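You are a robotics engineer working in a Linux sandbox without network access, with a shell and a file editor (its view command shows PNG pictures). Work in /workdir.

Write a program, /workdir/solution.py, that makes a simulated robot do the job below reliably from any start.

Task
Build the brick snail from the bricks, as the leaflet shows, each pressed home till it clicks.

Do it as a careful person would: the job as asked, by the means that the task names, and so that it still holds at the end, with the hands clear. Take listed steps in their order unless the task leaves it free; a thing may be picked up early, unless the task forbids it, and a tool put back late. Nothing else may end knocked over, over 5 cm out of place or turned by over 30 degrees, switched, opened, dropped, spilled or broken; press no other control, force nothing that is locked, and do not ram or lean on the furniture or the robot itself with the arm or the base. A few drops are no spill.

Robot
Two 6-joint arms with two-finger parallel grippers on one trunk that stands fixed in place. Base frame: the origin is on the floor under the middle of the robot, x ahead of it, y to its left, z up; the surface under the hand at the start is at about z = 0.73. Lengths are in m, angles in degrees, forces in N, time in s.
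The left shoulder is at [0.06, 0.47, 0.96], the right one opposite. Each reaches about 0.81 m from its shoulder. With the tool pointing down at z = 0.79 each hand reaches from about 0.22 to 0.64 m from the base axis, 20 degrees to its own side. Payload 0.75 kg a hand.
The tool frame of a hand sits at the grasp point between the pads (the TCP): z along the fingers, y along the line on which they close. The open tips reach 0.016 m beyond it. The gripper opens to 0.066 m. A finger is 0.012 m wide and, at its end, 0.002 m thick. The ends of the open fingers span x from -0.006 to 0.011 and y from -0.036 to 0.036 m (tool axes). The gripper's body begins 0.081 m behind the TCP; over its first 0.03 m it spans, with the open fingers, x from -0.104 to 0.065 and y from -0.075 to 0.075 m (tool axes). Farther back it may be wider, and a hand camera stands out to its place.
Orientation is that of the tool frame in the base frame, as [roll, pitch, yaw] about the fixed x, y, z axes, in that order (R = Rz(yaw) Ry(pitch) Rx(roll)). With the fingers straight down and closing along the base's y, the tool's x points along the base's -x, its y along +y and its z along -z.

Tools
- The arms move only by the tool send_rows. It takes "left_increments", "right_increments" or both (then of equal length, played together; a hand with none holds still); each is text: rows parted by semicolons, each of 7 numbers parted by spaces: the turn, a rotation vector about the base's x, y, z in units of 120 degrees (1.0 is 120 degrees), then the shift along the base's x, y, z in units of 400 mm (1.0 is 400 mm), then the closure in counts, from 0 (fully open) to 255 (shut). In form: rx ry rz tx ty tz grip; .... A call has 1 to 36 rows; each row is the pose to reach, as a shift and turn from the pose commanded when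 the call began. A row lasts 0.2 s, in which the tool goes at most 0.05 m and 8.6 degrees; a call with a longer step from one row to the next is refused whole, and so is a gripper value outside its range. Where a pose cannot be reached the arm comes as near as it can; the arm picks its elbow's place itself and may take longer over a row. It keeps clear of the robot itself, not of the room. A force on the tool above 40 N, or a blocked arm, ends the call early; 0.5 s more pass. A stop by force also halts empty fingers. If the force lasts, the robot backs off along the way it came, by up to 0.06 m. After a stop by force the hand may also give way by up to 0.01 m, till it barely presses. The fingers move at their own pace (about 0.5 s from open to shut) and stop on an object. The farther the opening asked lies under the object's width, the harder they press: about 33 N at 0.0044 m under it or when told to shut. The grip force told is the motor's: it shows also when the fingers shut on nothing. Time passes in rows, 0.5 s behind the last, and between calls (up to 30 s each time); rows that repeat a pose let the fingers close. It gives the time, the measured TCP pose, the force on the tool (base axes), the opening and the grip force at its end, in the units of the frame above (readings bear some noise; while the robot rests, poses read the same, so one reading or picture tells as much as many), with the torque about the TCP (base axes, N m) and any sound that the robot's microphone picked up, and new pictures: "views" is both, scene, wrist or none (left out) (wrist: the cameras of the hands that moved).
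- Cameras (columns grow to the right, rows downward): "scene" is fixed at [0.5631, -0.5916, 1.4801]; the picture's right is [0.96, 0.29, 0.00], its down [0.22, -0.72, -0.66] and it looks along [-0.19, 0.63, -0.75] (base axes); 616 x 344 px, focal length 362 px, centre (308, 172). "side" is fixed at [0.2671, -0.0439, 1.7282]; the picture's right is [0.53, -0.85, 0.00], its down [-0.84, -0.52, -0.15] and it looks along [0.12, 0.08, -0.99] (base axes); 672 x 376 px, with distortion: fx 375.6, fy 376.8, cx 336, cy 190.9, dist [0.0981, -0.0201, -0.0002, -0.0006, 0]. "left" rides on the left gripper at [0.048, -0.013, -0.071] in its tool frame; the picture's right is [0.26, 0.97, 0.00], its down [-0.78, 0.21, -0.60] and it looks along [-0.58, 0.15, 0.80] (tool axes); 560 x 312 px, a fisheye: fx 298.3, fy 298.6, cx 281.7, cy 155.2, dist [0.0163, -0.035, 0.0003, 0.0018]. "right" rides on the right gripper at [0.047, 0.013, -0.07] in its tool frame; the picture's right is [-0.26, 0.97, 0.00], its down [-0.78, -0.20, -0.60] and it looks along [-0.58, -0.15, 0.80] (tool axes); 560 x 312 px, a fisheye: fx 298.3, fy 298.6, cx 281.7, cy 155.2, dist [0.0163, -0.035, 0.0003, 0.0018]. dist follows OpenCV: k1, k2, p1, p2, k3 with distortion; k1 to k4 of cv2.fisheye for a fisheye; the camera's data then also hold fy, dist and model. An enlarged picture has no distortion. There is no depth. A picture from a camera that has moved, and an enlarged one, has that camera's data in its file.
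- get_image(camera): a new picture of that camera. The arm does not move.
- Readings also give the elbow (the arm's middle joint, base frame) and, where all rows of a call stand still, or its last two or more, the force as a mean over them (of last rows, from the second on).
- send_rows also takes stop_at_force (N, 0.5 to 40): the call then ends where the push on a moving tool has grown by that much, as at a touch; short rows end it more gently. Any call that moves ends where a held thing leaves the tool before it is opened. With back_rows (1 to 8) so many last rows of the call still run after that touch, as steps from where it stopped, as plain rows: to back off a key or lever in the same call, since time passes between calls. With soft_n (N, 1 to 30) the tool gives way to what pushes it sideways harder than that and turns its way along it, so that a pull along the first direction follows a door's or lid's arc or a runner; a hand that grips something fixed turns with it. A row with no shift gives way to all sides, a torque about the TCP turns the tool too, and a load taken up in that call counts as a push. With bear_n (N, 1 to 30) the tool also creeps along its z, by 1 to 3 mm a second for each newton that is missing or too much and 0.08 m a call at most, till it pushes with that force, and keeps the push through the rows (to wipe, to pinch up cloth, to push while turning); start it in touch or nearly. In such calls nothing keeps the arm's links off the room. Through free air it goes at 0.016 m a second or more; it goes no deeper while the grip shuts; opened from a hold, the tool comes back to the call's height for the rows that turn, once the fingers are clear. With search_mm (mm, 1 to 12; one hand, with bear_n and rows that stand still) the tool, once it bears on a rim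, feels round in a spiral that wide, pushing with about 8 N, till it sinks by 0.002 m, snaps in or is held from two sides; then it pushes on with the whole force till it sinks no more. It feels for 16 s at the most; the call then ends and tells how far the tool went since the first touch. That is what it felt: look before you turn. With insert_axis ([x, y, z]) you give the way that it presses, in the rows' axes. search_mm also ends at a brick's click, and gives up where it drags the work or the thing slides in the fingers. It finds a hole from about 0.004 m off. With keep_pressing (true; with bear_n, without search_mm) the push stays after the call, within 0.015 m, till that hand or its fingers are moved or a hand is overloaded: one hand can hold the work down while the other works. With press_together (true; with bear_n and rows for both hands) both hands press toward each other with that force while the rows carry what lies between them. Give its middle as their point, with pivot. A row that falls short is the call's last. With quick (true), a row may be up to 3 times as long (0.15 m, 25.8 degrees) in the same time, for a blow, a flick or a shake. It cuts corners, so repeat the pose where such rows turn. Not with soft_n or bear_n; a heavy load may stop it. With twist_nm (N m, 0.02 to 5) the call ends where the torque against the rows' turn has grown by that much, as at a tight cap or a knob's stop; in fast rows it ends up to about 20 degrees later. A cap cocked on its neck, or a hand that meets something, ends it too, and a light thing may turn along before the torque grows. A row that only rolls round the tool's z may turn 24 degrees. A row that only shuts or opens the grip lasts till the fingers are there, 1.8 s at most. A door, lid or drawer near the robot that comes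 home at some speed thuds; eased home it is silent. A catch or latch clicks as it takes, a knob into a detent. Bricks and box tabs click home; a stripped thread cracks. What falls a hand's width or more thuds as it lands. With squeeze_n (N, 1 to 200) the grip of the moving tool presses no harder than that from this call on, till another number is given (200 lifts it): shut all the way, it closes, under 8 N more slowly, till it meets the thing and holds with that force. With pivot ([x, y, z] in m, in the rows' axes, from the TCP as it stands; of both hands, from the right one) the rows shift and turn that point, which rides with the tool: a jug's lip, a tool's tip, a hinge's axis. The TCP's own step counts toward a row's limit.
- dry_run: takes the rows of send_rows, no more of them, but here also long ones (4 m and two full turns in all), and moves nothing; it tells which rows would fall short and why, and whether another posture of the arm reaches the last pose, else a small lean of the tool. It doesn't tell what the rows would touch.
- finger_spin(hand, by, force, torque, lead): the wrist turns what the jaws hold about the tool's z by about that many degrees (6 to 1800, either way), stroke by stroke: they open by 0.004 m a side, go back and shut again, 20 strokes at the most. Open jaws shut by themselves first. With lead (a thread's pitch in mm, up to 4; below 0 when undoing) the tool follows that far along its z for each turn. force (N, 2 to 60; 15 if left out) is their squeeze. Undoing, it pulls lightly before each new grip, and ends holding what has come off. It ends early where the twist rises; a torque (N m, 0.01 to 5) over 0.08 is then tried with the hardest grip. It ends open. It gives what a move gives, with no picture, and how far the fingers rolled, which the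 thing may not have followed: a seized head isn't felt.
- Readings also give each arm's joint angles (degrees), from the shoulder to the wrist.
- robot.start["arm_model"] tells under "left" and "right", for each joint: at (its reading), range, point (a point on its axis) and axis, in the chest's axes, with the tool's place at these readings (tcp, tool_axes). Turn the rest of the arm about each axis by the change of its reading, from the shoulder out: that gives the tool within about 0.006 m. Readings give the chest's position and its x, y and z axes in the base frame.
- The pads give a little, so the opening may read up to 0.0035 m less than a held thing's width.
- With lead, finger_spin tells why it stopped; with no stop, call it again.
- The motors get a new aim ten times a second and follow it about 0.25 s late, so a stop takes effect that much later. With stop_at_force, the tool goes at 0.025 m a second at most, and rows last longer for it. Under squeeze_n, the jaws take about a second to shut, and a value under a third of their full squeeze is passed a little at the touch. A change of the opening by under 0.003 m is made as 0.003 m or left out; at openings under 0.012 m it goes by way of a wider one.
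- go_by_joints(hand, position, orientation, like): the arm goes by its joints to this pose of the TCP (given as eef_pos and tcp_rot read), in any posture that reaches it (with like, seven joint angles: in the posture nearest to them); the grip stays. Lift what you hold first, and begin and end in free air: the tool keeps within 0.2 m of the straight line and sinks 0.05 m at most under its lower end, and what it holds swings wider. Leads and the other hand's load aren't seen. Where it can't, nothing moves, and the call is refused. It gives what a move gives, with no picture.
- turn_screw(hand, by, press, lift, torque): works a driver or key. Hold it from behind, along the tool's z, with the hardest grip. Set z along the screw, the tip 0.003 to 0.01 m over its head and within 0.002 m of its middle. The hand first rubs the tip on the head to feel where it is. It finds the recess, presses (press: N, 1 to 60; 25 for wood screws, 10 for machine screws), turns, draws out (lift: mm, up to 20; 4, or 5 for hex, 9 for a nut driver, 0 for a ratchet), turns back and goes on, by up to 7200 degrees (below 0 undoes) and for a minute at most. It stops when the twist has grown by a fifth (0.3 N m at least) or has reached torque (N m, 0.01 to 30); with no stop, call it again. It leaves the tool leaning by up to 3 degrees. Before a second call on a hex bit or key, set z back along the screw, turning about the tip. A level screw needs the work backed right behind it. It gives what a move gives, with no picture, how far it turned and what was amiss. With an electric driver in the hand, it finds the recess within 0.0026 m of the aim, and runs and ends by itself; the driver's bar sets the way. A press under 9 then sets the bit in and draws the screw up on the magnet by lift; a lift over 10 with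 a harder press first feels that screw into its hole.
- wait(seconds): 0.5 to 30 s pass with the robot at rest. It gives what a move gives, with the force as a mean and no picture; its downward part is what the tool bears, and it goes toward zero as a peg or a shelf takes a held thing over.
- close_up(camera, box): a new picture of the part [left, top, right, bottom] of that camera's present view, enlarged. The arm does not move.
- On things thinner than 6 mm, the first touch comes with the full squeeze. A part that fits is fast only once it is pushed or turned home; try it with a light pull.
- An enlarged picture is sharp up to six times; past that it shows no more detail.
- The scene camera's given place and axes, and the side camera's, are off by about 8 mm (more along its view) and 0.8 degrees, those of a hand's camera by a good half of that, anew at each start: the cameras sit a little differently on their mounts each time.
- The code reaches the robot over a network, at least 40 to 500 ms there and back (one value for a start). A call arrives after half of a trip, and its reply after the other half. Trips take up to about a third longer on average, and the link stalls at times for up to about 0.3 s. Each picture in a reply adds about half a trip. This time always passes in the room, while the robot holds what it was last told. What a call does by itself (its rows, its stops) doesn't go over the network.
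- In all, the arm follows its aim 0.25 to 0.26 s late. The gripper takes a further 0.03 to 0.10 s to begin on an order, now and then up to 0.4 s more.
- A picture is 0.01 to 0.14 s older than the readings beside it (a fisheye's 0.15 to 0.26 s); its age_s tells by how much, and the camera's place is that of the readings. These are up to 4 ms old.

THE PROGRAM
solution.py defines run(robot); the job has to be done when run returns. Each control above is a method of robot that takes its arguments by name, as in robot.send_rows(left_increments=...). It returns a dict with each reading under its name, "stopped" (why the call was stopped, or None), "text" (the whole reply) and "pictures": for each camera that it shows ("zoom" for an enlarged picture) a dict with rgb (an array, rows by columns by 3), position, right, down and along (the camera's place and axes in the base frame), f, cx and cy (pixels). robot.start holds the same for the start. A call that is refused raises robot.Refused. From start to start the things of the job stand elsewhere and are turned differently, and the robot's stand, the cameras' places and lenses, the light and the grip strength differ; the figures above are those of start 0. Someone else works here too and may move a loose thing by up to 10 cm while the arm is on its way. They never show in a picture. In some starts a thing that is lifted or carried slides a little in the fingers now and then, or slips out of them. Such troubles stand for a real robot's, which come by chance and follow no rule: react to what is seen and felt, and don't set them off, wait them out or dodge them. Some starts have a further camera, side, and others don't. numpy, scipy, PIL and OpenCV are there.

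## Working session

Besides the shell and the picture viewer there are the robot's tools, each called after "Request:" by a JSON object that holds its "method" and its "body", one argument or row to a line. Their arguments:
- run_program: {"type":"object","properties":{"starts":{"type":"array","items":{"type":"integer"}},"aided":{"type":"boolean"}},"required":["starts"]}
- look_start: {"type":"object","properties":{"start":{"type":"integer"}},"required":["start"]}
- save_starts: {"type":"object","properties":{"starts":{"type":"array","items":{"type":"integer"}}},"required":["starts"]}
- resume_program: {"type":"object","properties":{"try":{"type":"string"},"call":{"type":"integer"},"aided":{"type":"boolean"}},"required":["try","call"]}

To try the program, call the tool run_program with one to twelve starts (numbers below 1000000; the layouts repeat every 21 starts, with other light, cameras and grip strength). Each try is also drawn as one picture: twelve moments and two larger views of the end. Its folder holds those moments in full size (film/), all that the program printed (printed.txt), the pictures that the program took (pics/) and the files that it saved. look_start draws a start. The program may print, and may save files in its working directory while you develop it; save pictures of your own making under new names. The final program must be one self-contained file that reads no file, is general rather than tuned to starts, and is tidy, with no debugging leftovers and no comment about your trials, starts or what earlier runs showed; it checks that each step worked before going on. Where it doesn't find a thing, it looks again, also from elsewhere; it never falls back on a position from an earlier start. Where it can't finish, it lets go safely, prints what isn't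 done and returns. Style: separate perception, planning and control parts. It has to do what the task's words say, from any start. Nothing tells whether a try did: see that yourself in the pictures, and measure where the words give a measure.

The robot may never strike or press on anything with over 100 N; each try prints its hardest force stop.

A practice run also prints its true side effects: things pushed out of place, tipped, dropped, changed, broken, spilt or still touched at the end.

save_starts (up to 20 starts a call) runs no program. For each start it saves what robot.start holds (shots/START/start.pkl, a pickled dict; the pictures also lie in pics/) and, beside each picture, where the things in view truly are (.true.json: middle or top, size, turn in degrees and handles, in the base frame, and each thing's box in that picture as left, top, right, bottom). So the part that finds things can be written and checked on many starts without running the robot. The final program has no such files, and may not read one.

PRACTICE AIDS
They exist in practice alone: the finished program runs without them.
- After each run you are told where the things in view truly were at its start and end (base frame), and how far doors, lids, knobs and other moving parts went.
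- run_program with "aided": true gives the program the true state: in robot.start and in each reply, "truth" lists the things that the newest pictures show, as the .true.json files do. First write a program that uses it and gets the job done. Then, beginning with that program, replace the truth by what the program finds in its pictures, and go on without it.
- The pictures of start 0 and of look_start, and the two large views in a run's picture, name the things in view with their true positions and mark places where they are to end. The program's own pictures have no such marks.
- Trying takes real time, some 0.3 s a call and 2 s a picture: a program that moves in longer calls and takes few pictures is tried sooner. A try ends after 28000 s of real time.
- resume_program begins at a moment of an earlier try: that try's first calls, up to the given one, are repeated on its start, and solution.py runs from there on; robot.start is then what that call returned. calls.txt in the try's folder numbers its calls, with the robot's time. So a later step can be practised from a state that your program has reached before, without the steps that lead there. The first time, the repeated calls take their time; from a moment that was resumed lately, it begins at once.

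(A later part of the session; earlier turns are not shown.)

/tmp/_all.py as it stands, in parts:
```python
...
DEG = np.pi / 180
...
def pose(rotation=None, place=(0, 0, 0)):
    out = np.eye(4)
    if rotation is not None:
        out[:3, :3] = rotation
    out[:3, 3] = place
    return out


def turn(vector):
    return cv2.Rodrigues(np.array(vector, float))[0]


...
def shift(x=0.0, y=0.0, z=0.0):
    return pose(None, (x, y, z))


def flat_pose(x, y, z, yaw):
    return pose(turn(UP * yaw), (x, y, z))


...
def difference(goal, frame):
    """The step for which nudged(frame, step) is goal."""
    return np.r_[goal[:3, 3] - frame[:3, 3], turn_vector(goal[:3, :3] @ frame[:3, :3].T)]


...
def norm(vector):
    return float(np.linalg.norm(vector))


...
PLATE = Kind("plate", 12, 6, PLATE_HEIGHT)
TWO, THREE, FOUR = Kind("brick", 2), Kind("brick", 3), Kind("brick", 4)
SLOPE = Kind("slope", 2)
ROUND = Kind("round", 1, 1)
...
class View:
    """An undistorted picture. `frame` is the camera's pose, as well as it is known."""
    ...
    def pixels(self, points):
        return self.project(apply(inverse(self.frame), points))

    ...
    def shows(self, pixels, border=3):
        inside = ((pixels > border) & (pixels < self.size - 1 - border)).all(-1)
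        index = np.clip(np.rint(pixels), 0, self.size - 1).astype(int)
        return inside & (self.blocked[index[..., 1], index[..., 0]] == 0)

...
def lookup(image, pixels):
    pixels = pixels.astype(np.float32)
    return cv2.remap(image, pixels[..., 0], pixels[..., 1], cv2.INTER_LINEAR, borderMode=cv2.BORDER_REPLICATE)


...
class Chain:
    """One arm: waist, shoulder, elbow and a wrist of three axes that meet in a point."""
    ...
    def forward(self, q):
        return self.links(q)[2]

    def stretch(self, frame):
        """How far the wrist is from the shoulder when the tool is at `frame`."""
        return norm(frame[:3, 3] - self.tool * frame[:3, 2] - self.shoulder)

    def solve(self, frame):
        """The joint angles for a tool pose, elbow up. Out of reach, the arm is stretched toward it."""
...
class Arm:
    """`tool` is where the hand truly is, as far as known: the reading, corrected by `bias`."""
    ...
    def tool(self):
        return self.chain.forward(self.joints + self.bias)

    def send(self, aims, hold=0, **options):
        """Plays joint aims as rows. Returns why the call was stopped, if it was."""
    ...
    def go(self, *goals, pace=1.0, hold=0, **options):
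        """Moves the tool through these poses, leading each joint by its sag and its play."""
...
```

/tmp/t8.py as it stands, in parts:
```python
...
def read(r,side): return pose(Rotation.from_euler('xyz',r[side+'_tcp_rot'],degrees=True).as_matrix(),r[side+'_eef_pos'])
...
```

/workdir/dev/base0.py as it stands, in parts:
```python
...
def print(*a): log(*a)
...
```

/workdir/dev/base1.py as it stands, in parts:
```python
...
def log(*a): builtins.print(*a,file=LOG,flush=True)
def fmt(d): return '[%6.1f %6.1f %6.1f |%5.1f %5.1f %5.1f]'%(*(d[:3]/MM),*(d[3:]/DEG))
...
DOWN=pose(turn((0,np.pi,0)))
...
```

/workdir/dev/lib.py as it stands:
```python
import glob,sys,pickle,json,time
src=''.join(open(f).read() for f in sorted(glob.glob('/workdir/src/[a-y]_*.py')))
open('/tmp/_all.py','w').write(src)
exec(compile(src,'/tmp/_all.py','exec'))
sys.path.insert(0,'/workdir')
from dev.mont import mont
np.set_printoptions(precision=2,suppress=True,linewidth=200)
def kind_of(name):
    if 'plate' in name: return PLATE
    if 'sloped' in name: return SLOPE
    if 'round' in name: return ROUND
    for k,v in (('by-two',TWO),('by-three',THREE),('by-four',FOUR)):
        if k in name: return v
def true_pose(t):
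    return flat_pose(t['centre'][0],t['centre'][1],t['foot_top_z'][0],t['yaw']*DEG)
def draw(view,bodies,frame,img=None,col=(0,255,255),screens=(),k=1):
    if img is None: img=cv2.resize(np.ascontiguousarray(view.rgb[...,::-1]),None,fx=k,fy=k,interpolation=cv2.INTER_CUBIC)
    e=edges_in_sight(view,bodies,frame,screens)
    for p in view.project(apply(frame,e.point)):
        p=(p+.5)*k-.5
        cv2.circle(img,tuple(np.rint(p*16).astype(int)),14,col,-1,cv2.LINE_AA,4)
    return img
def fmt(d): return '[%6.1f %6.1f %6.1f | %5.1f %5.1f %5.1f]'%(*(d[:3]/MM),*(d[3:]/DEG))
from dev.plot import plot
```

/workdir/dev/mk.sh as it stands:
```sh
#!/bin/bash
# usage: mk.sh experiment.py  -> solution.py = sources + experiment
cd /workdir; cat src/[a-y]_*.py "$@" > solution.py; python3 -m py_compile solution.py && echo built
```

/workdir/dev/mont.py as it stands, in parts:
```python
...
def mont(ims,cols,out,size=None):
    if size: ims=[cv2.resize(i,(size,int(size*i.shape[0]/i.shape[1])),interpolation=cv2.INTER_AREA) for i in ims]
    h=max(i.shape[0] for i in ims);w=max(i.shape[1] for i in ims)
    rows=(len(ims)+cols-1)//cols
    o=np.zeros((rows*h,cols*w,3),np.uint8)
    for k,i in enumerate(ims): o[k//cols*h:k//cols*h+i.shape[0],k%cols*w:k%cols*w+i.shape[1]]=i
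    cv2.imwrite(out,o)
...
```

```bash
cd /workdir; cat > /tmp/a.py <<'E'
exec(open('/workdir/dev/lib.py').read())
import os
for s in sorted(map(int,os.listdir('shots'))):
    d=pickle.load(open(f'shots/{s}/start.pkl','rb'))
    T={}
    for f in glob.glob(f'shots/{s}/pics/*.true.json'):
        j=json.load(open(f))
        j=j if isinstance(j,list) else j.get('things',j)
        for t in j: T[(t['name'],tuple(t.get('centre',t.get('top',[0]))))]=t
    P=[t for t in T.values() if 'plate' in t['name']][0]
    print(s,list(d['pictures']),P['centre'],P['yaw'],P['foot_top_z'],len(T),d['chest position'],np.round(d['pictures']['scene']['position'],2))
print(d['arm_model']['right'])
E
python3 /tmp/a.py
```

```text
0 ['scene', 'right', 'left', 'side'] [0.526, -0.086, 0.735] -90.0 [0.73, 0.741] 16 [0.0, 0.0, 0.96] [ 0.56 -0.59  1.48]
1 ['scene', 'right', 'left', 'side'] [0.568, -0.123, 0.735] 92.0 [0.73, 0.741] 15 [-0.0002, -0.0001, 0.9599] [ 0.29 -0.81  1.38]
2 ['scene', 'right', 'left', 'side'] [0.506, -0.18, 0.735] -179.0 [0.73, 0.741] 16 [-0.0001, 0.0, 0.96] [0.62 0.55 1.44]
3 ['scene', 'right', 'left', 'side'] [0.522, 0.095, 0.735] -103.0 [0.73, 0.741] 16 [-0.0001, -0.0001, 0.9601] [0.38 0.97 1.62]
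4 ['scene', 'right', 'left', 'side'] [0.376, 0.054, 0.735] -174.0 [0.73, 0.741] 16 [0.0001, 0.0001, 0.9599] [ 0.48 -0.66  1.5 ]
5 ['scene', 'right', 'left', 'side'] [0.447, -0.08, 0.735] 90.0 [0.73, 0.741] 16 [-0.0001, -0.0001, 0.9599] [0.72 0.4  1.54]
6 ['scene', 'right', 'left', 'side'] [0.381, -0.056, 0.735] 100.0 [0.73, 0.741] 16 [0.0, 0.0001, 0.9601] [ 0.19 -0.64  1.4 ]
7 ['scene', 'right', 'left', 'side'] [0.46, 0.011, 0.735] -174.0 [0.73, 0.741] 16 [0.0001, 0.0002, 0.9599] [ 0.21 -0.64  1.41]
8 ['scene', 'right', 'left', 'side'] [0.424, -0.16, 0.735] -93.0 [0.73, 0.741] 16 [0.0001, -0.0001, 0.96] [ 0.19 -0.87  1.35]
9 ['scene', 'right', 'left', 'side'] [0.491, 0.038, 0.735] 164.0 [0.73, 0.741] 16 [0.0, 0.0001, 0.96] [ 0.73 -0.41  1.6 ]
10 ['scene', 'right', 'left', 'side'] [0.36, -0.075, 0.735] -84.0 [0.73, 0.741] 16 [0.0001, -0.0, 0.9601] [ 0.72 -0.52  1.48]
11 ['scene', 'right', 'left', 'side'] [0.468, 0.063, 0.735] -120.0 [0.73, 0.741] 16 [0.0, 0.0001, 0.96] [ 0.34 -0.6   1.46]
12 ['scene', 'right', 'left', 'side'] [0.401, 0.106, 0.735] -69.0 [0.73, 0.741] 16 [-0.0002, 0.0001, 0.9601] [ 0.17 -0.72  1.37]
13 ['scene', 'right', 'left', 'side'] [0.399, -0.145, 0.735] -93.0 [0.73, 0.741] 16 [0.0001, 0.0, 0.9601] [0.67 0.26 1.58]
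14 ['scene', 'right', 'left', 'side'] [0.424, 0.111, 0.735] -102.0 [0.73, 0.741] 16 [-0.0, 0.0, 0.9599] [0.66 0.49 1.54]
15 ['scene', 'right', 'left', 'side'] [0.437, 0.003, 0.735] 96.0 [0.73, 0.741] 16 [0.0001, -0.0001, 0.96] [ 0.58 -0.55  1.44]
16 ['scene', 'right', 'left', 'side'] [0.584, -0.102, 0.735] -101.0 [0.73, 0.741] 16 [-0.0, -0.0, 0.96] [0.19 0.65 1.34]
17 ['scene', 'right', 'left', 'side'] [0.479, -0.122, 0.735] 161.0 [0.73, 0.741] 16 [-0.0, -0.0001, 0.9599] [-0.14 -0.46  1.47]
18 ['scene', 'right', 'left', 'side'] [0.529, -0.102, 0.735] 94.0 [0.73, 0.741] 16 [-0.0001, -0.0, 0.9599] [ 0.25 -0.66  1.39]
19 ['scene', 'right', 'left', 'side'] [0.453, -0.129, 0.735] 177.0 [0.73, 0.741] 16 [-0.0, -0.0, 0.9601] [ 0.37 -0.74  1.39]
21 ['scene', 'right', 'left', 'side'] [0.526, -0.086, 0.735] -90.0 [0.73, 0.741] 16 [0.0, 0.0002, 0.9599] [ 0.24 -0.64  1.4 ]
22 ['scene', 'right', 'left', 'side'] [0.568, -0.123, 0.735] 92.0 [0.73, 0.741] 16 [-0.0, -0.0, 0.9601] [0.78 0.34 1.59]
23 ['scene', 'right', 'left', 'side'] [0.506, -0.18, 0.735] -179.0 [0.73, 0.741] 16 [0.0, -0.0, 0.9601] [ 0.   -0.77  1.34]
24 ['scene', 'right', 'left', 'side'] [0.522, 0.095, 0.735] -103.0 [0.73, 0.741] 16 [-0.0002, -0.0001, 0.96] [ 0.07 -0.68  1.31]
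25 ['scene', 'right', 'left', 'side'] [0.376, 0.054, 0.735] -174.0 [0.73, 0.741] 16 [-0.0001, -0.0002, 0.9601] [0.09 0.91 1.57]
26 ['scene', 'right', 'left', 'side'] [0.447, -0.08, 0.735] 90.0 [0.73, 0.741] 16 [-0.0001, -0.0001, 0.9601] [ 0.68 -0.39  1.56]
27 ['scene', 'right', 'left', 'side'] [0.381, -0.056, 0.735] 100.0 [0.73, 0.741] 16 [0.0, -0.0, 0.9599] [ 0.56 -0.52  1.49]
28 ['scene', 'right', 'left', 'side'] [0.46, 0.011, 0.735] -174.0 [0.73, 0.741] 15 [0.0, -0.0, 0.9599] [0.13 0.66 1.57]
29 ['scene', 'right', 'left', 'side'] [0.424, -0.16, 0.735] -93.0 [0.73, 0.741] 16 [0.0001, -0.0, 0.96] [0.03 0.5  1.87]
30 ['scene', 'right', 'left', 'side'] [0.491, 0.038, 0.735] 164.0 [0.73, 0.741] 16 [-0.0001, 0.0, 0.9601] [0.69 0.57 1.52]
31 ['scene', 'right', 'left', 'side'] [0.36, -0.075, 0.735] -84.0 [0.73, 0.741] 16 [0.0, 0.0001, 0.9601] [0.65 0.5  1.55]
32 ['scene', 'right', 'left', 'side'] [0.468, 0.063, 0.735] -120.0 [0.73, 0.741] 16 [0.0001, -0.0, 0.96] [ 0.12 -0.67  1.33]
33 ['scene', 'right', 'left', 'side'] [0.401, 0.105, 0.735] -69.0 [0.73, 0.741] 16 [0.0, 0.0001, 0.96] [0.19 1.1  1.57]
34 ['scene', 'right', 'left', 'side'] [0.399, -0.145, 0.735] -93.0 [0.73, 0.741] 16 [0.0001, -0.0001, 0.96] [ 0.73 -0.55  1.49]
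35 ['scene', 'right', 'left', 'side'] [0.424, 0.111, 0.735] -102.0 [0.73, 0.741] 16 [0.0, 0.0001, 0.9598] [0.58 0.61 1.48]
36 ['scene', 'right', 'left', 'side'] [0.437, 0.003, 0.735] 96.0 [0.73, 0.741] 16 [0.0, 0.0001, 0.96] [0.11 0.75 1.35]
37 ['scene', 'right', 'left', 'side'] [0.584, -0.102, 0.735] -101.0 [0.73, 0.741] 16 [0.0, 0.0, 0.96] [ 0.17 -0.77  1.46]
38 ['scene', 'right', 'left', 'side'] [0.479, -0.122, 0.735] 161.0 [0.73, 0.741] 16 [-0.0001, 0.0, 0.9598] [ 0.56 -0.67  1.42]
39 ['scene', 'right', 'left', 'side'] [0.529, -0.102, 0.735] 94.0 [0.73, 0.741] 16 [-0.0001, 0.0, 0.9602] [0.26 0.68 1.4 ]
40 ['scene', 'right', 'left', 'side'] [0.453, -0.129, 0.735] 177.0 [0.73, 0.741] 16 [0.0001, 0.0, 0.9599] [0.48 0.9  1.53]
{'at': [34.31, 3.97, 0.0, 102.22, -0.08, 74.64, 34.08], 'range': [[-175.0, 175.0], [-104.0, 70.0], [0.0, 0.0], [2.0, 178.0], [-175.0, 175.0], [-105.0, 126.0], [-175.0, 175.0]], 'point': [[0.06, -0.47, -0.0481], [0.06, -0.47, 0.0], [0.06, -0.47, 0.0], [0.1262, -0.4248, 0.2952], [0.2849, -0.3165, 0.2394], [0.3642, -0.2624, 0.2115], [0.363, -0.2634, 0.1067]], 'axis': [[0.0, 0.0, 1.0], [-0.5637, 0.826, 0.0], [0.0, 0.0, 0.0], [-0.5637, 0.826, 0.0], [0.7932, 0.5414, -0.2789], [-0.5641, 0.8257, -0.0014], [-0.0112, -0.0094, -0.9999]], 'slides': [False, False, False, False, False, False, False], 'tcp': [0.362, -0.2643, 0.0118], 'tool_axes': [[-0.9999, -0.0036, 0.0104], [-0.0037, 1.0, -0.0093], [-0.0104, -0.0094, -0.9999]]}
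```

```bash
cd /workdir; cat > dev/e_lock.py <<'E'
def run(robot):
    arm=Arm(robot,'right');other=Arm(robot,'left');other.go(pose(other.tool[:3,:3],(.3,.42,1.03)))
    rng=np.random.default_rng(1);C=arm.chain;L=[]
    back=np.array([.6,-2.5,-1.2,1,2.5,1])*DEG
    for k in range(10):
        r=rng.uniform(.36,.56);b=rng.uniform(25,55)*DEG;roll=(-150+33*k)*DEG
        g=flat_pose(.06+r*np.cos(b),-.47+r*np.sin(b),.87,b+roll)@DOWN
        arm.go(g);a=C.solve(g);R={'a':a,'r':r,'roll':roll,'up':[],'dn':[],'lock':[]}
        for rep in range(3):
            for sg,tag in((-1,'up'),(1,'dn')):
                arm.send([a+sg*back*s for s in(.6,1,1,.6,.3,.1,0)]);R[tag].append(a-arm.joints)
        mid=(np.mean(R['up'],0)+np.mean(R['dn'],0))/2;half=(np.mean(R['dn'],0)-np.mean(R['up'],0))/2
        for rep in range(4):
            arm.send([a+back*s for s in(.6,1,1,.6,.3,.1,0)]);q0=arm.joints.copy()
            c=q0+mid;c[1]+=half[1];e=c.copy();e[1]+=.45*DEG
            n=(1,2,3,5)[rep]
            arm.send(list(np.linspace(c,e,n+1)[1:]));q1=arm.joints.copy()
            only=q0.copy();only[1]=q1[1]
            R['lock'].append((q0,q1));log('  ',n,(q1-q0)/DEG,fmt(difference(C.forward(q1),C.forward(only))))
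        log(k,'r %.2f roll %.0f'%(r,roll/DEG),'mid',mid/DEG,'half',half/DEG);L.append(R)
    pickle.dump((L,C.__dict__),open('log.pkl','wb'))
E
dev/mk.sh dev/base1.py dev/e_lock.py
```

```text
built
```

Request:
{"method": "run_program", "body": {
  "starts": [0,1],
  "aided": true
}}

```text
start 0: the program ran to its end; ended at 297 s after 151 calls; force stops 0; side effects: none; picture: runs/016_start0/film.png
truly, at the start (base frame, m): green base plate middle [0.526, -0.086, 0.735], turned -90.0 degrees; yellow two-by-two sloped brick middle [0.374, -0.221, 0.742], turned 52.0 degrees; yellow two-by-four brick middle [0.514, 0.12, 0.742], turned 5.0 degrees; yellow two-by-four brick middle [0.453, -0.264, 0.742], turned 176.0 degrees; red two-by-three brick middle [0.534, 0.247, 0.742], turned 137.0 degrees; white two-by-three brick middle [0.438, -0.324, 0.742], turned -167.0 degrees; yellow two-by-two brick middle [0.401, 0.247, 0.742], turned -29.0 degrees; white two-by-two brick middle [0.35, -0.019, 0.742], turned 149.0 degrees; blue two-by-four brick middle [0.63, -0.118, 0.742], turned 132.0 degrees; red two-by-two sloped brick middle [0.42, 0.108, 0.742], turned -55.0 degrees; white two-by-two brick middle [0.401, -0.11, 0.742], turned -165.0 degrees; red two-by-two sloped brick middle [0.444, 0.343, 0.742], turned 46.0 degrees; yellow two-by-three brick middle [0.704, 0.254, 0.742], turned 5.0 degrees; black round brick middle [0.606, 0.13, 0.742], turned 20.0 degrees; black round brick middle [0.478, 0.046, 0.742], turned 173.0 degrees; sticker middle [0.481, 0.425, 0.805], turned -90.0 degrees
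truly, at the end (base frame, m): green base plate middle [0.526, -0.086, 0.735], turned -90.0 degrees; yellow two-by-two sloped brick middle [0.374, -0.221, 0.742], turned 52.0 degrees; yellow two-by-four brick middle [0.514, 0.12, 0.742], turned 5.0 degrees; yellow two-by-four brick middle [0.453, -0.264, 0.742], turned 176.0 degrees; red two-by-three brick middle [0.534, 0.247, 0.742], turned 137.0 degrees; white two-by-three brick middle [0.438, -0.324, 0.742], turned -167.0 degrees; yellow two-by-two brick middle [0.401, 0.247, 0.742], turned -29.0 degrees; white two-by-two brick middle [0.35, -0.019, 0.742], turned 149.0 degrees; blue two-by-four brick middle [0.63, -0.118, 0.742], turned 132.0 degrees; red two-by-two sloped brick middle [0.42, 0.108, 0.742], turned -55.0 degrees; white two-by-two brick middle [0.401, -0.11, 0.742], turned -165.0 degrees; red two-by-two sloped brick middle [0.444, 0.343, 0.742], turned 46.0 degrees; yellow two-by-three brick middle [0.704, 0.254, 0.742], turned 5.0 degrees; black round brick middle [0.606, 0.13, 0.742], turned 20.0 degrees; black round brick middle [0.478, 0.046, 0.742], turned 173.0 degrees; sticker middle [0.481, 0.425, 0.805], turned -90.0 degrees

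start 1: the program ran to its end; ended at 266 s after 151 calls; force stops 0; side effects: none; picture: runs/016_start1/film.png
truly, at the start (base frame, m): green base plate middle [0.568, -0.123, 0.735], turned 92.0 degrees; yellow two-by-two sloped brick middle [0.662, -0.291, 0.742], turned 77.0 degrees; yellow two-by-four brick middle [0.668, -0.082, 0.742], turned -105.0 degrees; yellow two-by-four brick middle [0.43, -0.187, 0.742], turned 171.0 degrees; red two-by-three brick middle [0.489, 0.082, 0.742], turned -102.0 degrees; white two-by-three brick middle [0.362, -0.398, 0.742], turned -130.0 degrees; yellow two-by-two brick middle [0.405, 0.152, 0.742], turned -26.0 degrees; white two-by-two brick middle [0.466, -0.08, 0.742], turned 76.0 degrees; blue two-by-four brick middle [0.504, -0.38, 0.742], turned -96.0 degrees; red two-by-two sloped brick middle [0.593, -0.261, 0.742], turned 100.0 degrees; white two-by-two brick middle [0.66, -0.364, 0.742], turned 121.0 degrees; red two-by-two sloped brick middle [0.676, 0.225, 0.742], turned -43.0 degrees; yellow two-by-three brick middle [0.394, -0.093, 0.742], turned 119.0 degrees; black round brick middle [0.526, 0.19, 0.742], turned 80.0 degrees; black round brick middle [0.466, 0.019, 0.742], turned -179.0 degrees
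truly, at the end (base frame, m): green base plate middle [0.568, -0.123, 0.735], turned 92.0 degrees; yellow two-by-two sloped brick middle [0.662, -0.291, 0.742], turned 77.0 degrees; yellow two-by-four brick middle [0.668, -0.082, 0.742], turned -105.0 degrees; yellow two-by-four brick middle [0.43, -0.187, 0.742], turned 171.0 degrees; red two-by-three brick middle [0.489, 0.082, 0.742], turned -102.0 degrees; white two-by-three brick middle [0.362, -0.398, 0.742], turned -130.0 degrees; yellow two-by-two brick middle [0.405, 0.152, 0.742], turned -26.0 degrees; white two-by-two brick middle [0.466, -0.08, 0.742], turned 76.0 degrees; blue two-by-four brick middle [0.504, -0.38, 0.742], turned -96.0 degrees; red two-by-two sloped brick middle [0.593, -0.261, 0.742], turned 100.0 degrees; white two-by-two brick middle [0.66, -0.364, 0.742], turned 121.0 degrees; red two-by-two sloped brick middle [0.676, 0.225, 0.742], turned -43.0 degrees; yellow two-by-three brick middle [0.394, -0.093, 0.742], turned 119.0 degrees; black round brick middle [0.526, 0.19, 0.742], turned 80.0 degrees; black round brick middle [0.466, 0.019, 0.742], turned -179.0 degrees; gift box right front ear middle [0.377, 0.52, 0.731], turned to -0.0 degrees (shut 90.0, open 0.0)
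truly, parts that move: gift box right front ear turns from 90 (shut) to 0 (open) degrees: -0 at the start, -0 to -0 on the way, -0 at the end
```

```bash
cd /workdir; cat runs/016_start0/log.txt; grep mid runs/016_start1/log.txt
```

```text
   1 [ 0.02  0.75 -0.03 -0.05  0.17  0.04] [  -0.2   -0.4    0.1 | -0.1   0.1  -0.0]
   2 [ 0.05  0.62 -0.02 -0.04  0.29  0.08] [  -0.8   -0.5    0.1 | -0.2   0.1  -0.0]
   3 [ 0.04  0.33  0.16 -0.22 -0.14  0.14] [   0.0   -0.5   -0.7 | -0.1  -0.1   0.0]
   5 [-0.02  0.43 -0.01 -0.12 -0.02  0.13] [   0.5   -0.2    0.1 | -0.0  -0.1  -0.1]
0 r 0.46 roll -150 mid [-0.1  -1.31 -0.45 -0.09  0.39 -0.49] half [-0.12  0.83  0.19 -0.2   0.01 -0.09]
   1 [-0.02  0.64  0.04  0.01 -0.01 -0.02] [  -0.1   -0.3   -0.2 | -0.0   0.0   0.0]
   2 [ 0.07  0.5   0.02 -0.1   0.19  0.22] [  -0.6   -0.5   -0.1 | -0.2   0.1  -0.1]
   3 [ 0.06  0.55 -0.05 -0.09  0.22  0.12] [  -0.4   -0.3    0.2 | -0.2   0.0  -0.0]
   5 [ 0.    0.69 -0.11 -0.1   0.35  0.06] [  -0.1   -0.6    0.5 | -0.2   0.1   0.0]
1 r 0.39 roll -117 mid [ 0.02 -0.85 -0.53 -0.05  0.41  0.14] half [-0.05  0.77  0.24 -0.35 -0.02 -0.05]
   1 [ 0.03  0.47  0.08 -0.09  0.15  0.07] [  -0.8   -0.6   -0.4 | -0.2   0.1   0.0]
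   2 [ 0.01  0.68  0.07 -0.08 -0.05  0.15] [  -0.1   -0.3   -0.3 | -0.1  -0.0  -0.1]
   3 [ 0.02  0.38  0.12 -0.02 -0.29  0.23] [   0.2    0.3   -0.5 |  0.1  -0.2  -0.2]
   5 [ 0.09  0.64  0.03 -0.08  0.02  0.22] [  -0.5    0.1   -0.2 | -0.1  -0.0  -0.1]
2 r 0.42 roll -84 mid [ 0.07 -1.32  0.07 -0.14 -0.1   0.16] half [-0.11  0.88  0.13 -0.21  0.02 -0.16]
   1 [ 0.01  0.45 -0.11 -0.05 -0.12  0.12] [   0.8    0.6    0.5 |  0.1  -0.2  -0.1]
   2 [ 0.01  0.69  0.02 -0.04  0.29  0.01] [  -0.9   -0.7   -0.1 | -0.2   0.2   0.0]
   3 [-0.01  0.82 -0.1  -0.04  0.28 -0.01] [  -0.3   -0.4    0.5 | -0.1   0.1   0.0]
   5 [-0.04  0.44  0.17 -0.03 -0.25 -0.03] [   0.3   -0.3   -0.9 |  0.0  -0.1   0.0]
3 r 0.53 roll -51 mid [ 0.06 -1.83  0.44 -0.22 -0.41  0.03] half [-0.07  1.02  0.18 -0.23 -0.09 -0.13]
   1 [-0.01  0.51 -0.06 -0.   -0.14 -0.01] [   0.8    0.3    0.3 |  0.1  -0.2   0.0]
   2 [-0.05  0.41  0.05 -0.04 -0.24  0.07] [   0.7   -0.2   -0.3 |  0.1  -0.2  -0.1]
   3 [-0.04  0.43 -0.01 -0.   -0.11 -0.04] [   0.5   -0.1    0.1 |  0.0  -0.1   0.0]
   5 [-0.03  0.38  0.01  0.03 -0.3  -0.05] [   1.0    0.3   -0.1 |  0.2  -0.2  -0.0]
4 r 0.47 roll -18 mid [ 0.02 -1.19  0.08 -0.1  -0.36  0.09] half [-0.1   0.89  0.17 -0.15  0.03 -0.06]
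   1 [ 0.    0.3   0.07  0.   -0.37  0.  ] [   0.7    0.6   -0.4 |  0.2  -0.2   0.0]
   2 [ 0.01  0.53 -0.13 -0.06  0.2   0.13] [   0.1   -0.1    0.6 | -0.1   0.0  -0.1]
   3 [ 0.03  0.3   0.04  0.   -0.34  0.03] [   0.6    0.8   -0.2 |  0.2  -0.2   0.0]
   5 [ 0.01  0.26  0.33 -0.03 -0.5   0.11] [   0.0   -0.0   -1.7 |  0.1  -0.1  -0.1]
5 r 0.51 roll 15 mid [-0.02 -1.42  0.1  -0.06 -0.46 -0.01] half [-0.11  0.94  0.19 -0.26 -0.03 -0.  ]
   1 [ 0.01  0.65  0.01 -0.04  0.04 -0.07] [  -0.1   -0.2   -0.0 | -0.1   0.0   0.1]
   2 [ 0.02  0.6   0.16 -0.04 -0.06  0.05] [  -0.6   -0.6   -0.7 | -0.1   0.0  -0.0]
   3 [ 0.01  0.7  -0.03  0.04  0.12 -0.01] [  -0.3   -0.0    0.2 | -0.0   0.1  -0.0]
   5 [-0.02  0.37  0.08 -0.19 -0.03  0.08] [   0.3   -0.8   -0.4 | -0.1  -0.1  -0.0]
6 r 0.43 roll 48 mid [-0.11 -0.84 -0.39 -0.1   0.07  0.15] half [-0.07  0.82  0.19 -0.18 -0.07 -0.01]
   1 [-0.02  0.54  0.02 -0.02 -0.04 -0.01] [   0.2   -0.2   -0.1 |  0.0  -0.0  -0.0]
   2 [-0.05  0.54 -0.01 -0.01  0.08 -0.15] [   0.1   -0.4    0.1 | -0.0   0.1   0.1]
   3 [ 0.01  0.76  0.    0.01 -0.06  0.  ] [   0.1    0.2   -0.0 |  0.0  -0.0  -0.0]
   5 [-0.01  0.51 -0.04 -0.18 -0.15  0.08] [   0.9    0.0    0.2 | -0.0  -0.2  -0.0]
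7 r 0.42 roll 81 mid [-0.04 -0.77 -0.28 -0.18 -0.09  0.18] half [-0.11  0.83  0.14 -0.16  0.01 -0.13]
   1 [-0.01  0.34 -0.05 -0.05 -0.2   0.01] [   0.9    0.4    0.2 |  0.1  -0.2   0.0]
   2 [ 0.    0.23  0.03  0.06 -0.13 -0.03] [   0.1    0.3   -0.1 |  0.1  -0.1   0.0]
   3 [ 0.02  0.27 -0.06 -0.05 -0.13  0.04] [   0.6    0.5    0.2 |  0.1  -0.2   0.0]
   5 [-0.01  0.64  0.02  0.04  0.01  0.16] [  -0.2   -0.1   -0.1 |  0.0   0.0  -0.2]
8 r 0.39 roll 114 mid [ 0.02 -0.94 -0.19  0.   -0.18  0.17] half [-0.09  0.77  0.16 -0.17 -0.06 -0.07]
   1 [-0.02  0.42  0.04  0.02  0.12 -0.03] [  -0.5   -0.4   -0.2 | -0.1   0.1   0.0]
   2 [ 0.05  0.58 -0.01 -0.08  0.07  0.19] [  -0.2    0.0    0.0 | -0.1   0.0  -0.1]
   3 [ 0.02  0.45 -0.03 -0.08  0.22  0.05] [  -0.4   -0.4    0.2 | -0.2   0.1   0.0]
   5 [ 0.05  0.4   0.08 -0.08  0.16  0.09] [  -1.0   -0.5   -0.3 | -0.2   0.2   0.0]
9 r 0.40 roll 147 mid [ 0.21 -0.95 -0.22 -0.16 -0.04  0.65] half [-0.09  0.78  0.14 -0.26  0.04 -0.11]
0 r 0.46 roll -150 mid [-0.08 -1.19 -0.56 -0.03  0.39 -0.15] half [-0.17  0.86  0.24 -0.19 -0.07 -0.09]
1 r 0.39 roll -117 mid [ 0.13 -0.77 -0.59 -0.02  0.16  0.46] half [-0.11  0.83  0.11 -0.28  0.13 -0.16]
2 r 0.42 roll -84 mid [ 0.16 -0.99 -0.35  0.01  0.02  0.19] half [-0.18  0.76  0.36 -0.16 -0.15 -0.07]
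3 r 0.53 roll -51 mid [ 0.08 -1.69  0.58 -0.07 -0.41  0.16] half [-0.16  0.9   0.22 -0.12 -0.06 -0.12]
4 r 0.47 roll -18 mid [-0.17 -0.45 -0.99 -0.09 -0.02  0.11] half [-0.12  0.83  0.29 -0.18  0.   -0.05]
5 r 0.51 roll 15 mid [-0.17 -1.15  0.03 -0.05 -0.37  0.08] half [-0.15  0.92  0.21 -0.11 -0.1  -0.12]
6 r 0.43 roll 48 mid [-0.1  -0.92 -0.61  0.    0.46  0.14] half [-0.11  0.78  0.29 -0.19 -0.12 -0.04]
7 r 0.42 roll 81 mid [ 0.05 -0.95 -0.46 -0.1   0.06  0.24] half [-0.2   0.71  0.37 -0.14 -0.17 -0.17]
8 r 0.39 roll 114 mid [-0.02 -0.87 -0.4   0.02  0.05  0.13] half [-0.05  0.84  0.19 -0.25 -0.05 -0.03]
9 r 0.40 roll 147 mid [ 0.01 -0.98 -0.18 -0.06  0.17  0.08] half [-0.19  0.85  0.14 -0.16  0.1  -0.14]
```

```bash
cd /workdir
cat > /tmp/a.py <<'E'
exec(open('/workdir/dev/lib.py').read())
ims=[]
for s in (0,1,2,7,9,13,16,17):
    D=pickle.load(open(f'runs/014_start{s}/log.pkl','rb'))
    for cam in('side','scene'):
        p=D[cam];v=View(p)
        xs=np.arange(.85,.1,-.003);ys=np.arange(.65,-.55,-.003)
        g=np.stack([*np.meshgrid(xs,ys,indexing='ij'),np.full((len(xs),len(ys)),.73)],-1)
        px=v.pixels(g);im=lookup(v.rgb,px);im[~v.shows(px,0)]=0
        ims.append(np.ascontiguousarray(im[...,::-1]))
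    print(D['side'].keys())
mont(ims,4,'/tmp/m.png')
E
python3 /tmp/a.py | tail -1
```

```text
dict_keys(['position', 'right', 'down', 'along', 'f', 'cx', 'cy', 'fy', 'dist', 'model', 'age_s', 'rgb'])
```

View /tmp/m.png

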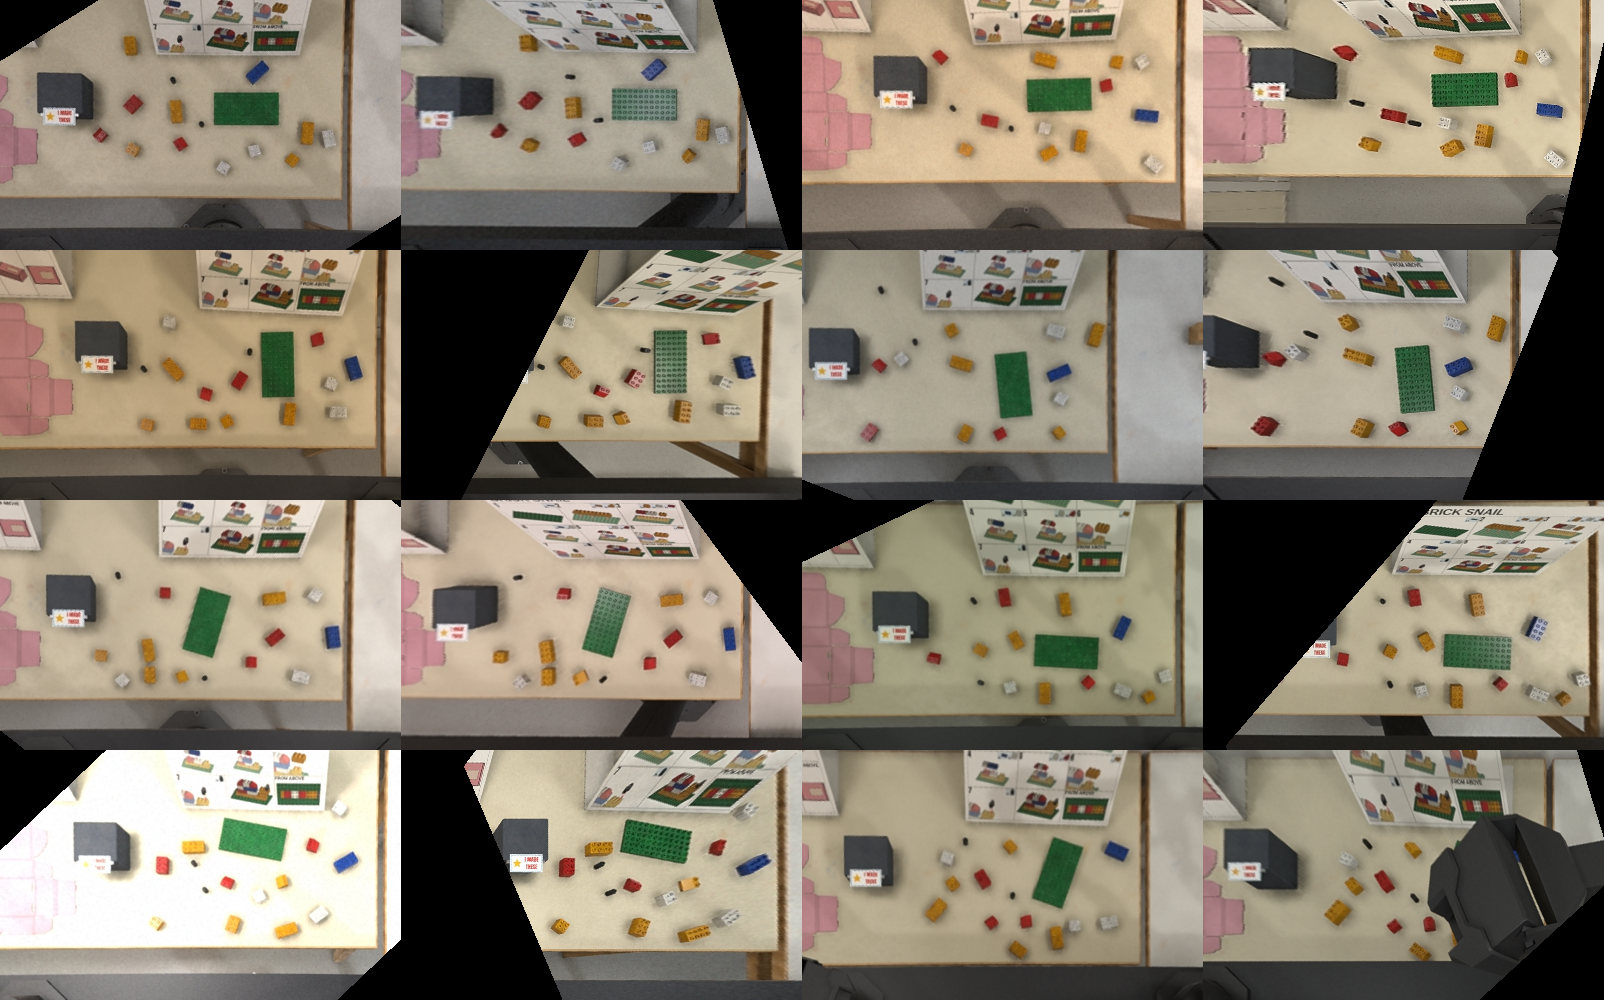

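```bash
cd /workdir; cat > /tmp/a.py <<'E'
exec(open('/workdir/dev/lib.py').read())
def things(s):
    T={}
    for k in (s,s+21):
      for f in glob.glob(f'shots/{k}/pics/*.true.json'):
        j=json.load(open(f))
        j=j if isinstance(j,list) else j.get('things',j)
        for t in j: T[(t['name'],tuple(np.round(t['centre'],2)))]=t
      if len(T)>=16: break
    return list(T.values())
d=pickle.load(open('shots/0/start.pkl','rb'))
C=[Chain(d['arm_model'][s],shift(0,0,.96)) for s in('left','right')]
print(C[0].upper,C[0].fore,C[0].tool)
DOWN=pose(turn((0,np.pi,0)))
ALL={}
for s in range(20):
    out=[];ALL[s]=things(s)
    for t in ALL[s]:
        k=kind_of(t['name'])
        if k in(None,PLATE): continue
        p=true_pose(t);yaws={FOUR:[0],SLOPE:[0],THREE:[0,90],TWO:[0,90],ROUND:range(0,180,15)}[k]
        best=None
        for side in (0,5,10,15,20,25,30,35):
            for tilt in range(0,41,5):
                ok=any(c.stretch(p@shift(o,0,.0115)@flat_pose(0,0,0,y*DEG)@pose(turn((0,a*tilt*DEG,0))@turn((b*side*DEG,0,0)))@shift(0,0,.016)@DOWN)<.595 for c in C for y in yaws for a in(1,-1) for b in(1,-1) for o in ((-.016,.016) if k is FOUR else (0,)))
                if ok: best=(side,tilt);break
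            if best: break
        if best!=(0,0): out.append((t['name'].split()[1][7:]+('s' if k is SLOPE else ''),round(min(norm((c.shoulder-p[:3,3])[:2]) for c in C),2),best))
    print(s,len(ALL[s]),out)
pickle.dump(ALL,open('dev/layouts.pkl','wb'))
E
python3 /tmp/a.py
```

```text
0.30584979973836823 0.29998429958916184 0.19972826540076918
0 16 [('four', 0.67, (20, 0)), ('three', 0.68, (0, 30)), ('', 0.64, (0, 15)), ('', 0.6, (0, 5))]
1 16 [('twos', 0.63, (0, 25)), ('four', 0.72, (10, 40)), ('two', 0.61, (0, 5)), ('twos', 0.66, (0, 25)), ('', 0.61, (0, 5))]
2 16 [('two', 0.65, (0, 20)), ('', 0.61, (0, 5))]
3 16 []
4 16 [('twos', 0.61, (0, 5)), ('three', 0.66, (0, 20))]
5 16 [('two', 0.62, (0, 10))]
6 16 []
7 16 [('three', 0.66, (0, 30)), ('two', 0.62, (0, 10)), ('', 0.68, (0, 25))]
8 16 [('two', 0.62, (0, 10)), ('two', 0.67, (0, 25)), ('three', 0.66, (0, 20)), ('', 0.62, (0, 10))]
9 16 [('twos', 0.6, (0, 5))]
10 16 [('two', 0.65, (0, 25))]
11 16 []
12 16 [('three', 0.63, (0, 15)), ('two', 0.64, (0, 15))]
13 16 [('three', 0.66, (0, 30)), ('three', 0.6, (0, 5)), ('', 0.6, (0, 5))]
14 16 [('twos', 0.65, (0, 30)), ('twos', 0.62, (0, 10)), ('', 0.61, (0, 5)), ('', 0.69, (0, 30))]
15 16 [('two', 0.63, (0, 10))]
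16 16 [('four', 0.64, (0, 15)), ('two', 0.62, (0, 10)), ('', 0.6, (0, 5))]
17 16 [('twos', 0.67, (0, 25)), ('', 0.6, (0, 5))]
18 16 [('two', 0.69, (0, 30)), ('', 0.63, (0, 10))]
19 16 [('four', 0.63, (0, 10))]
```

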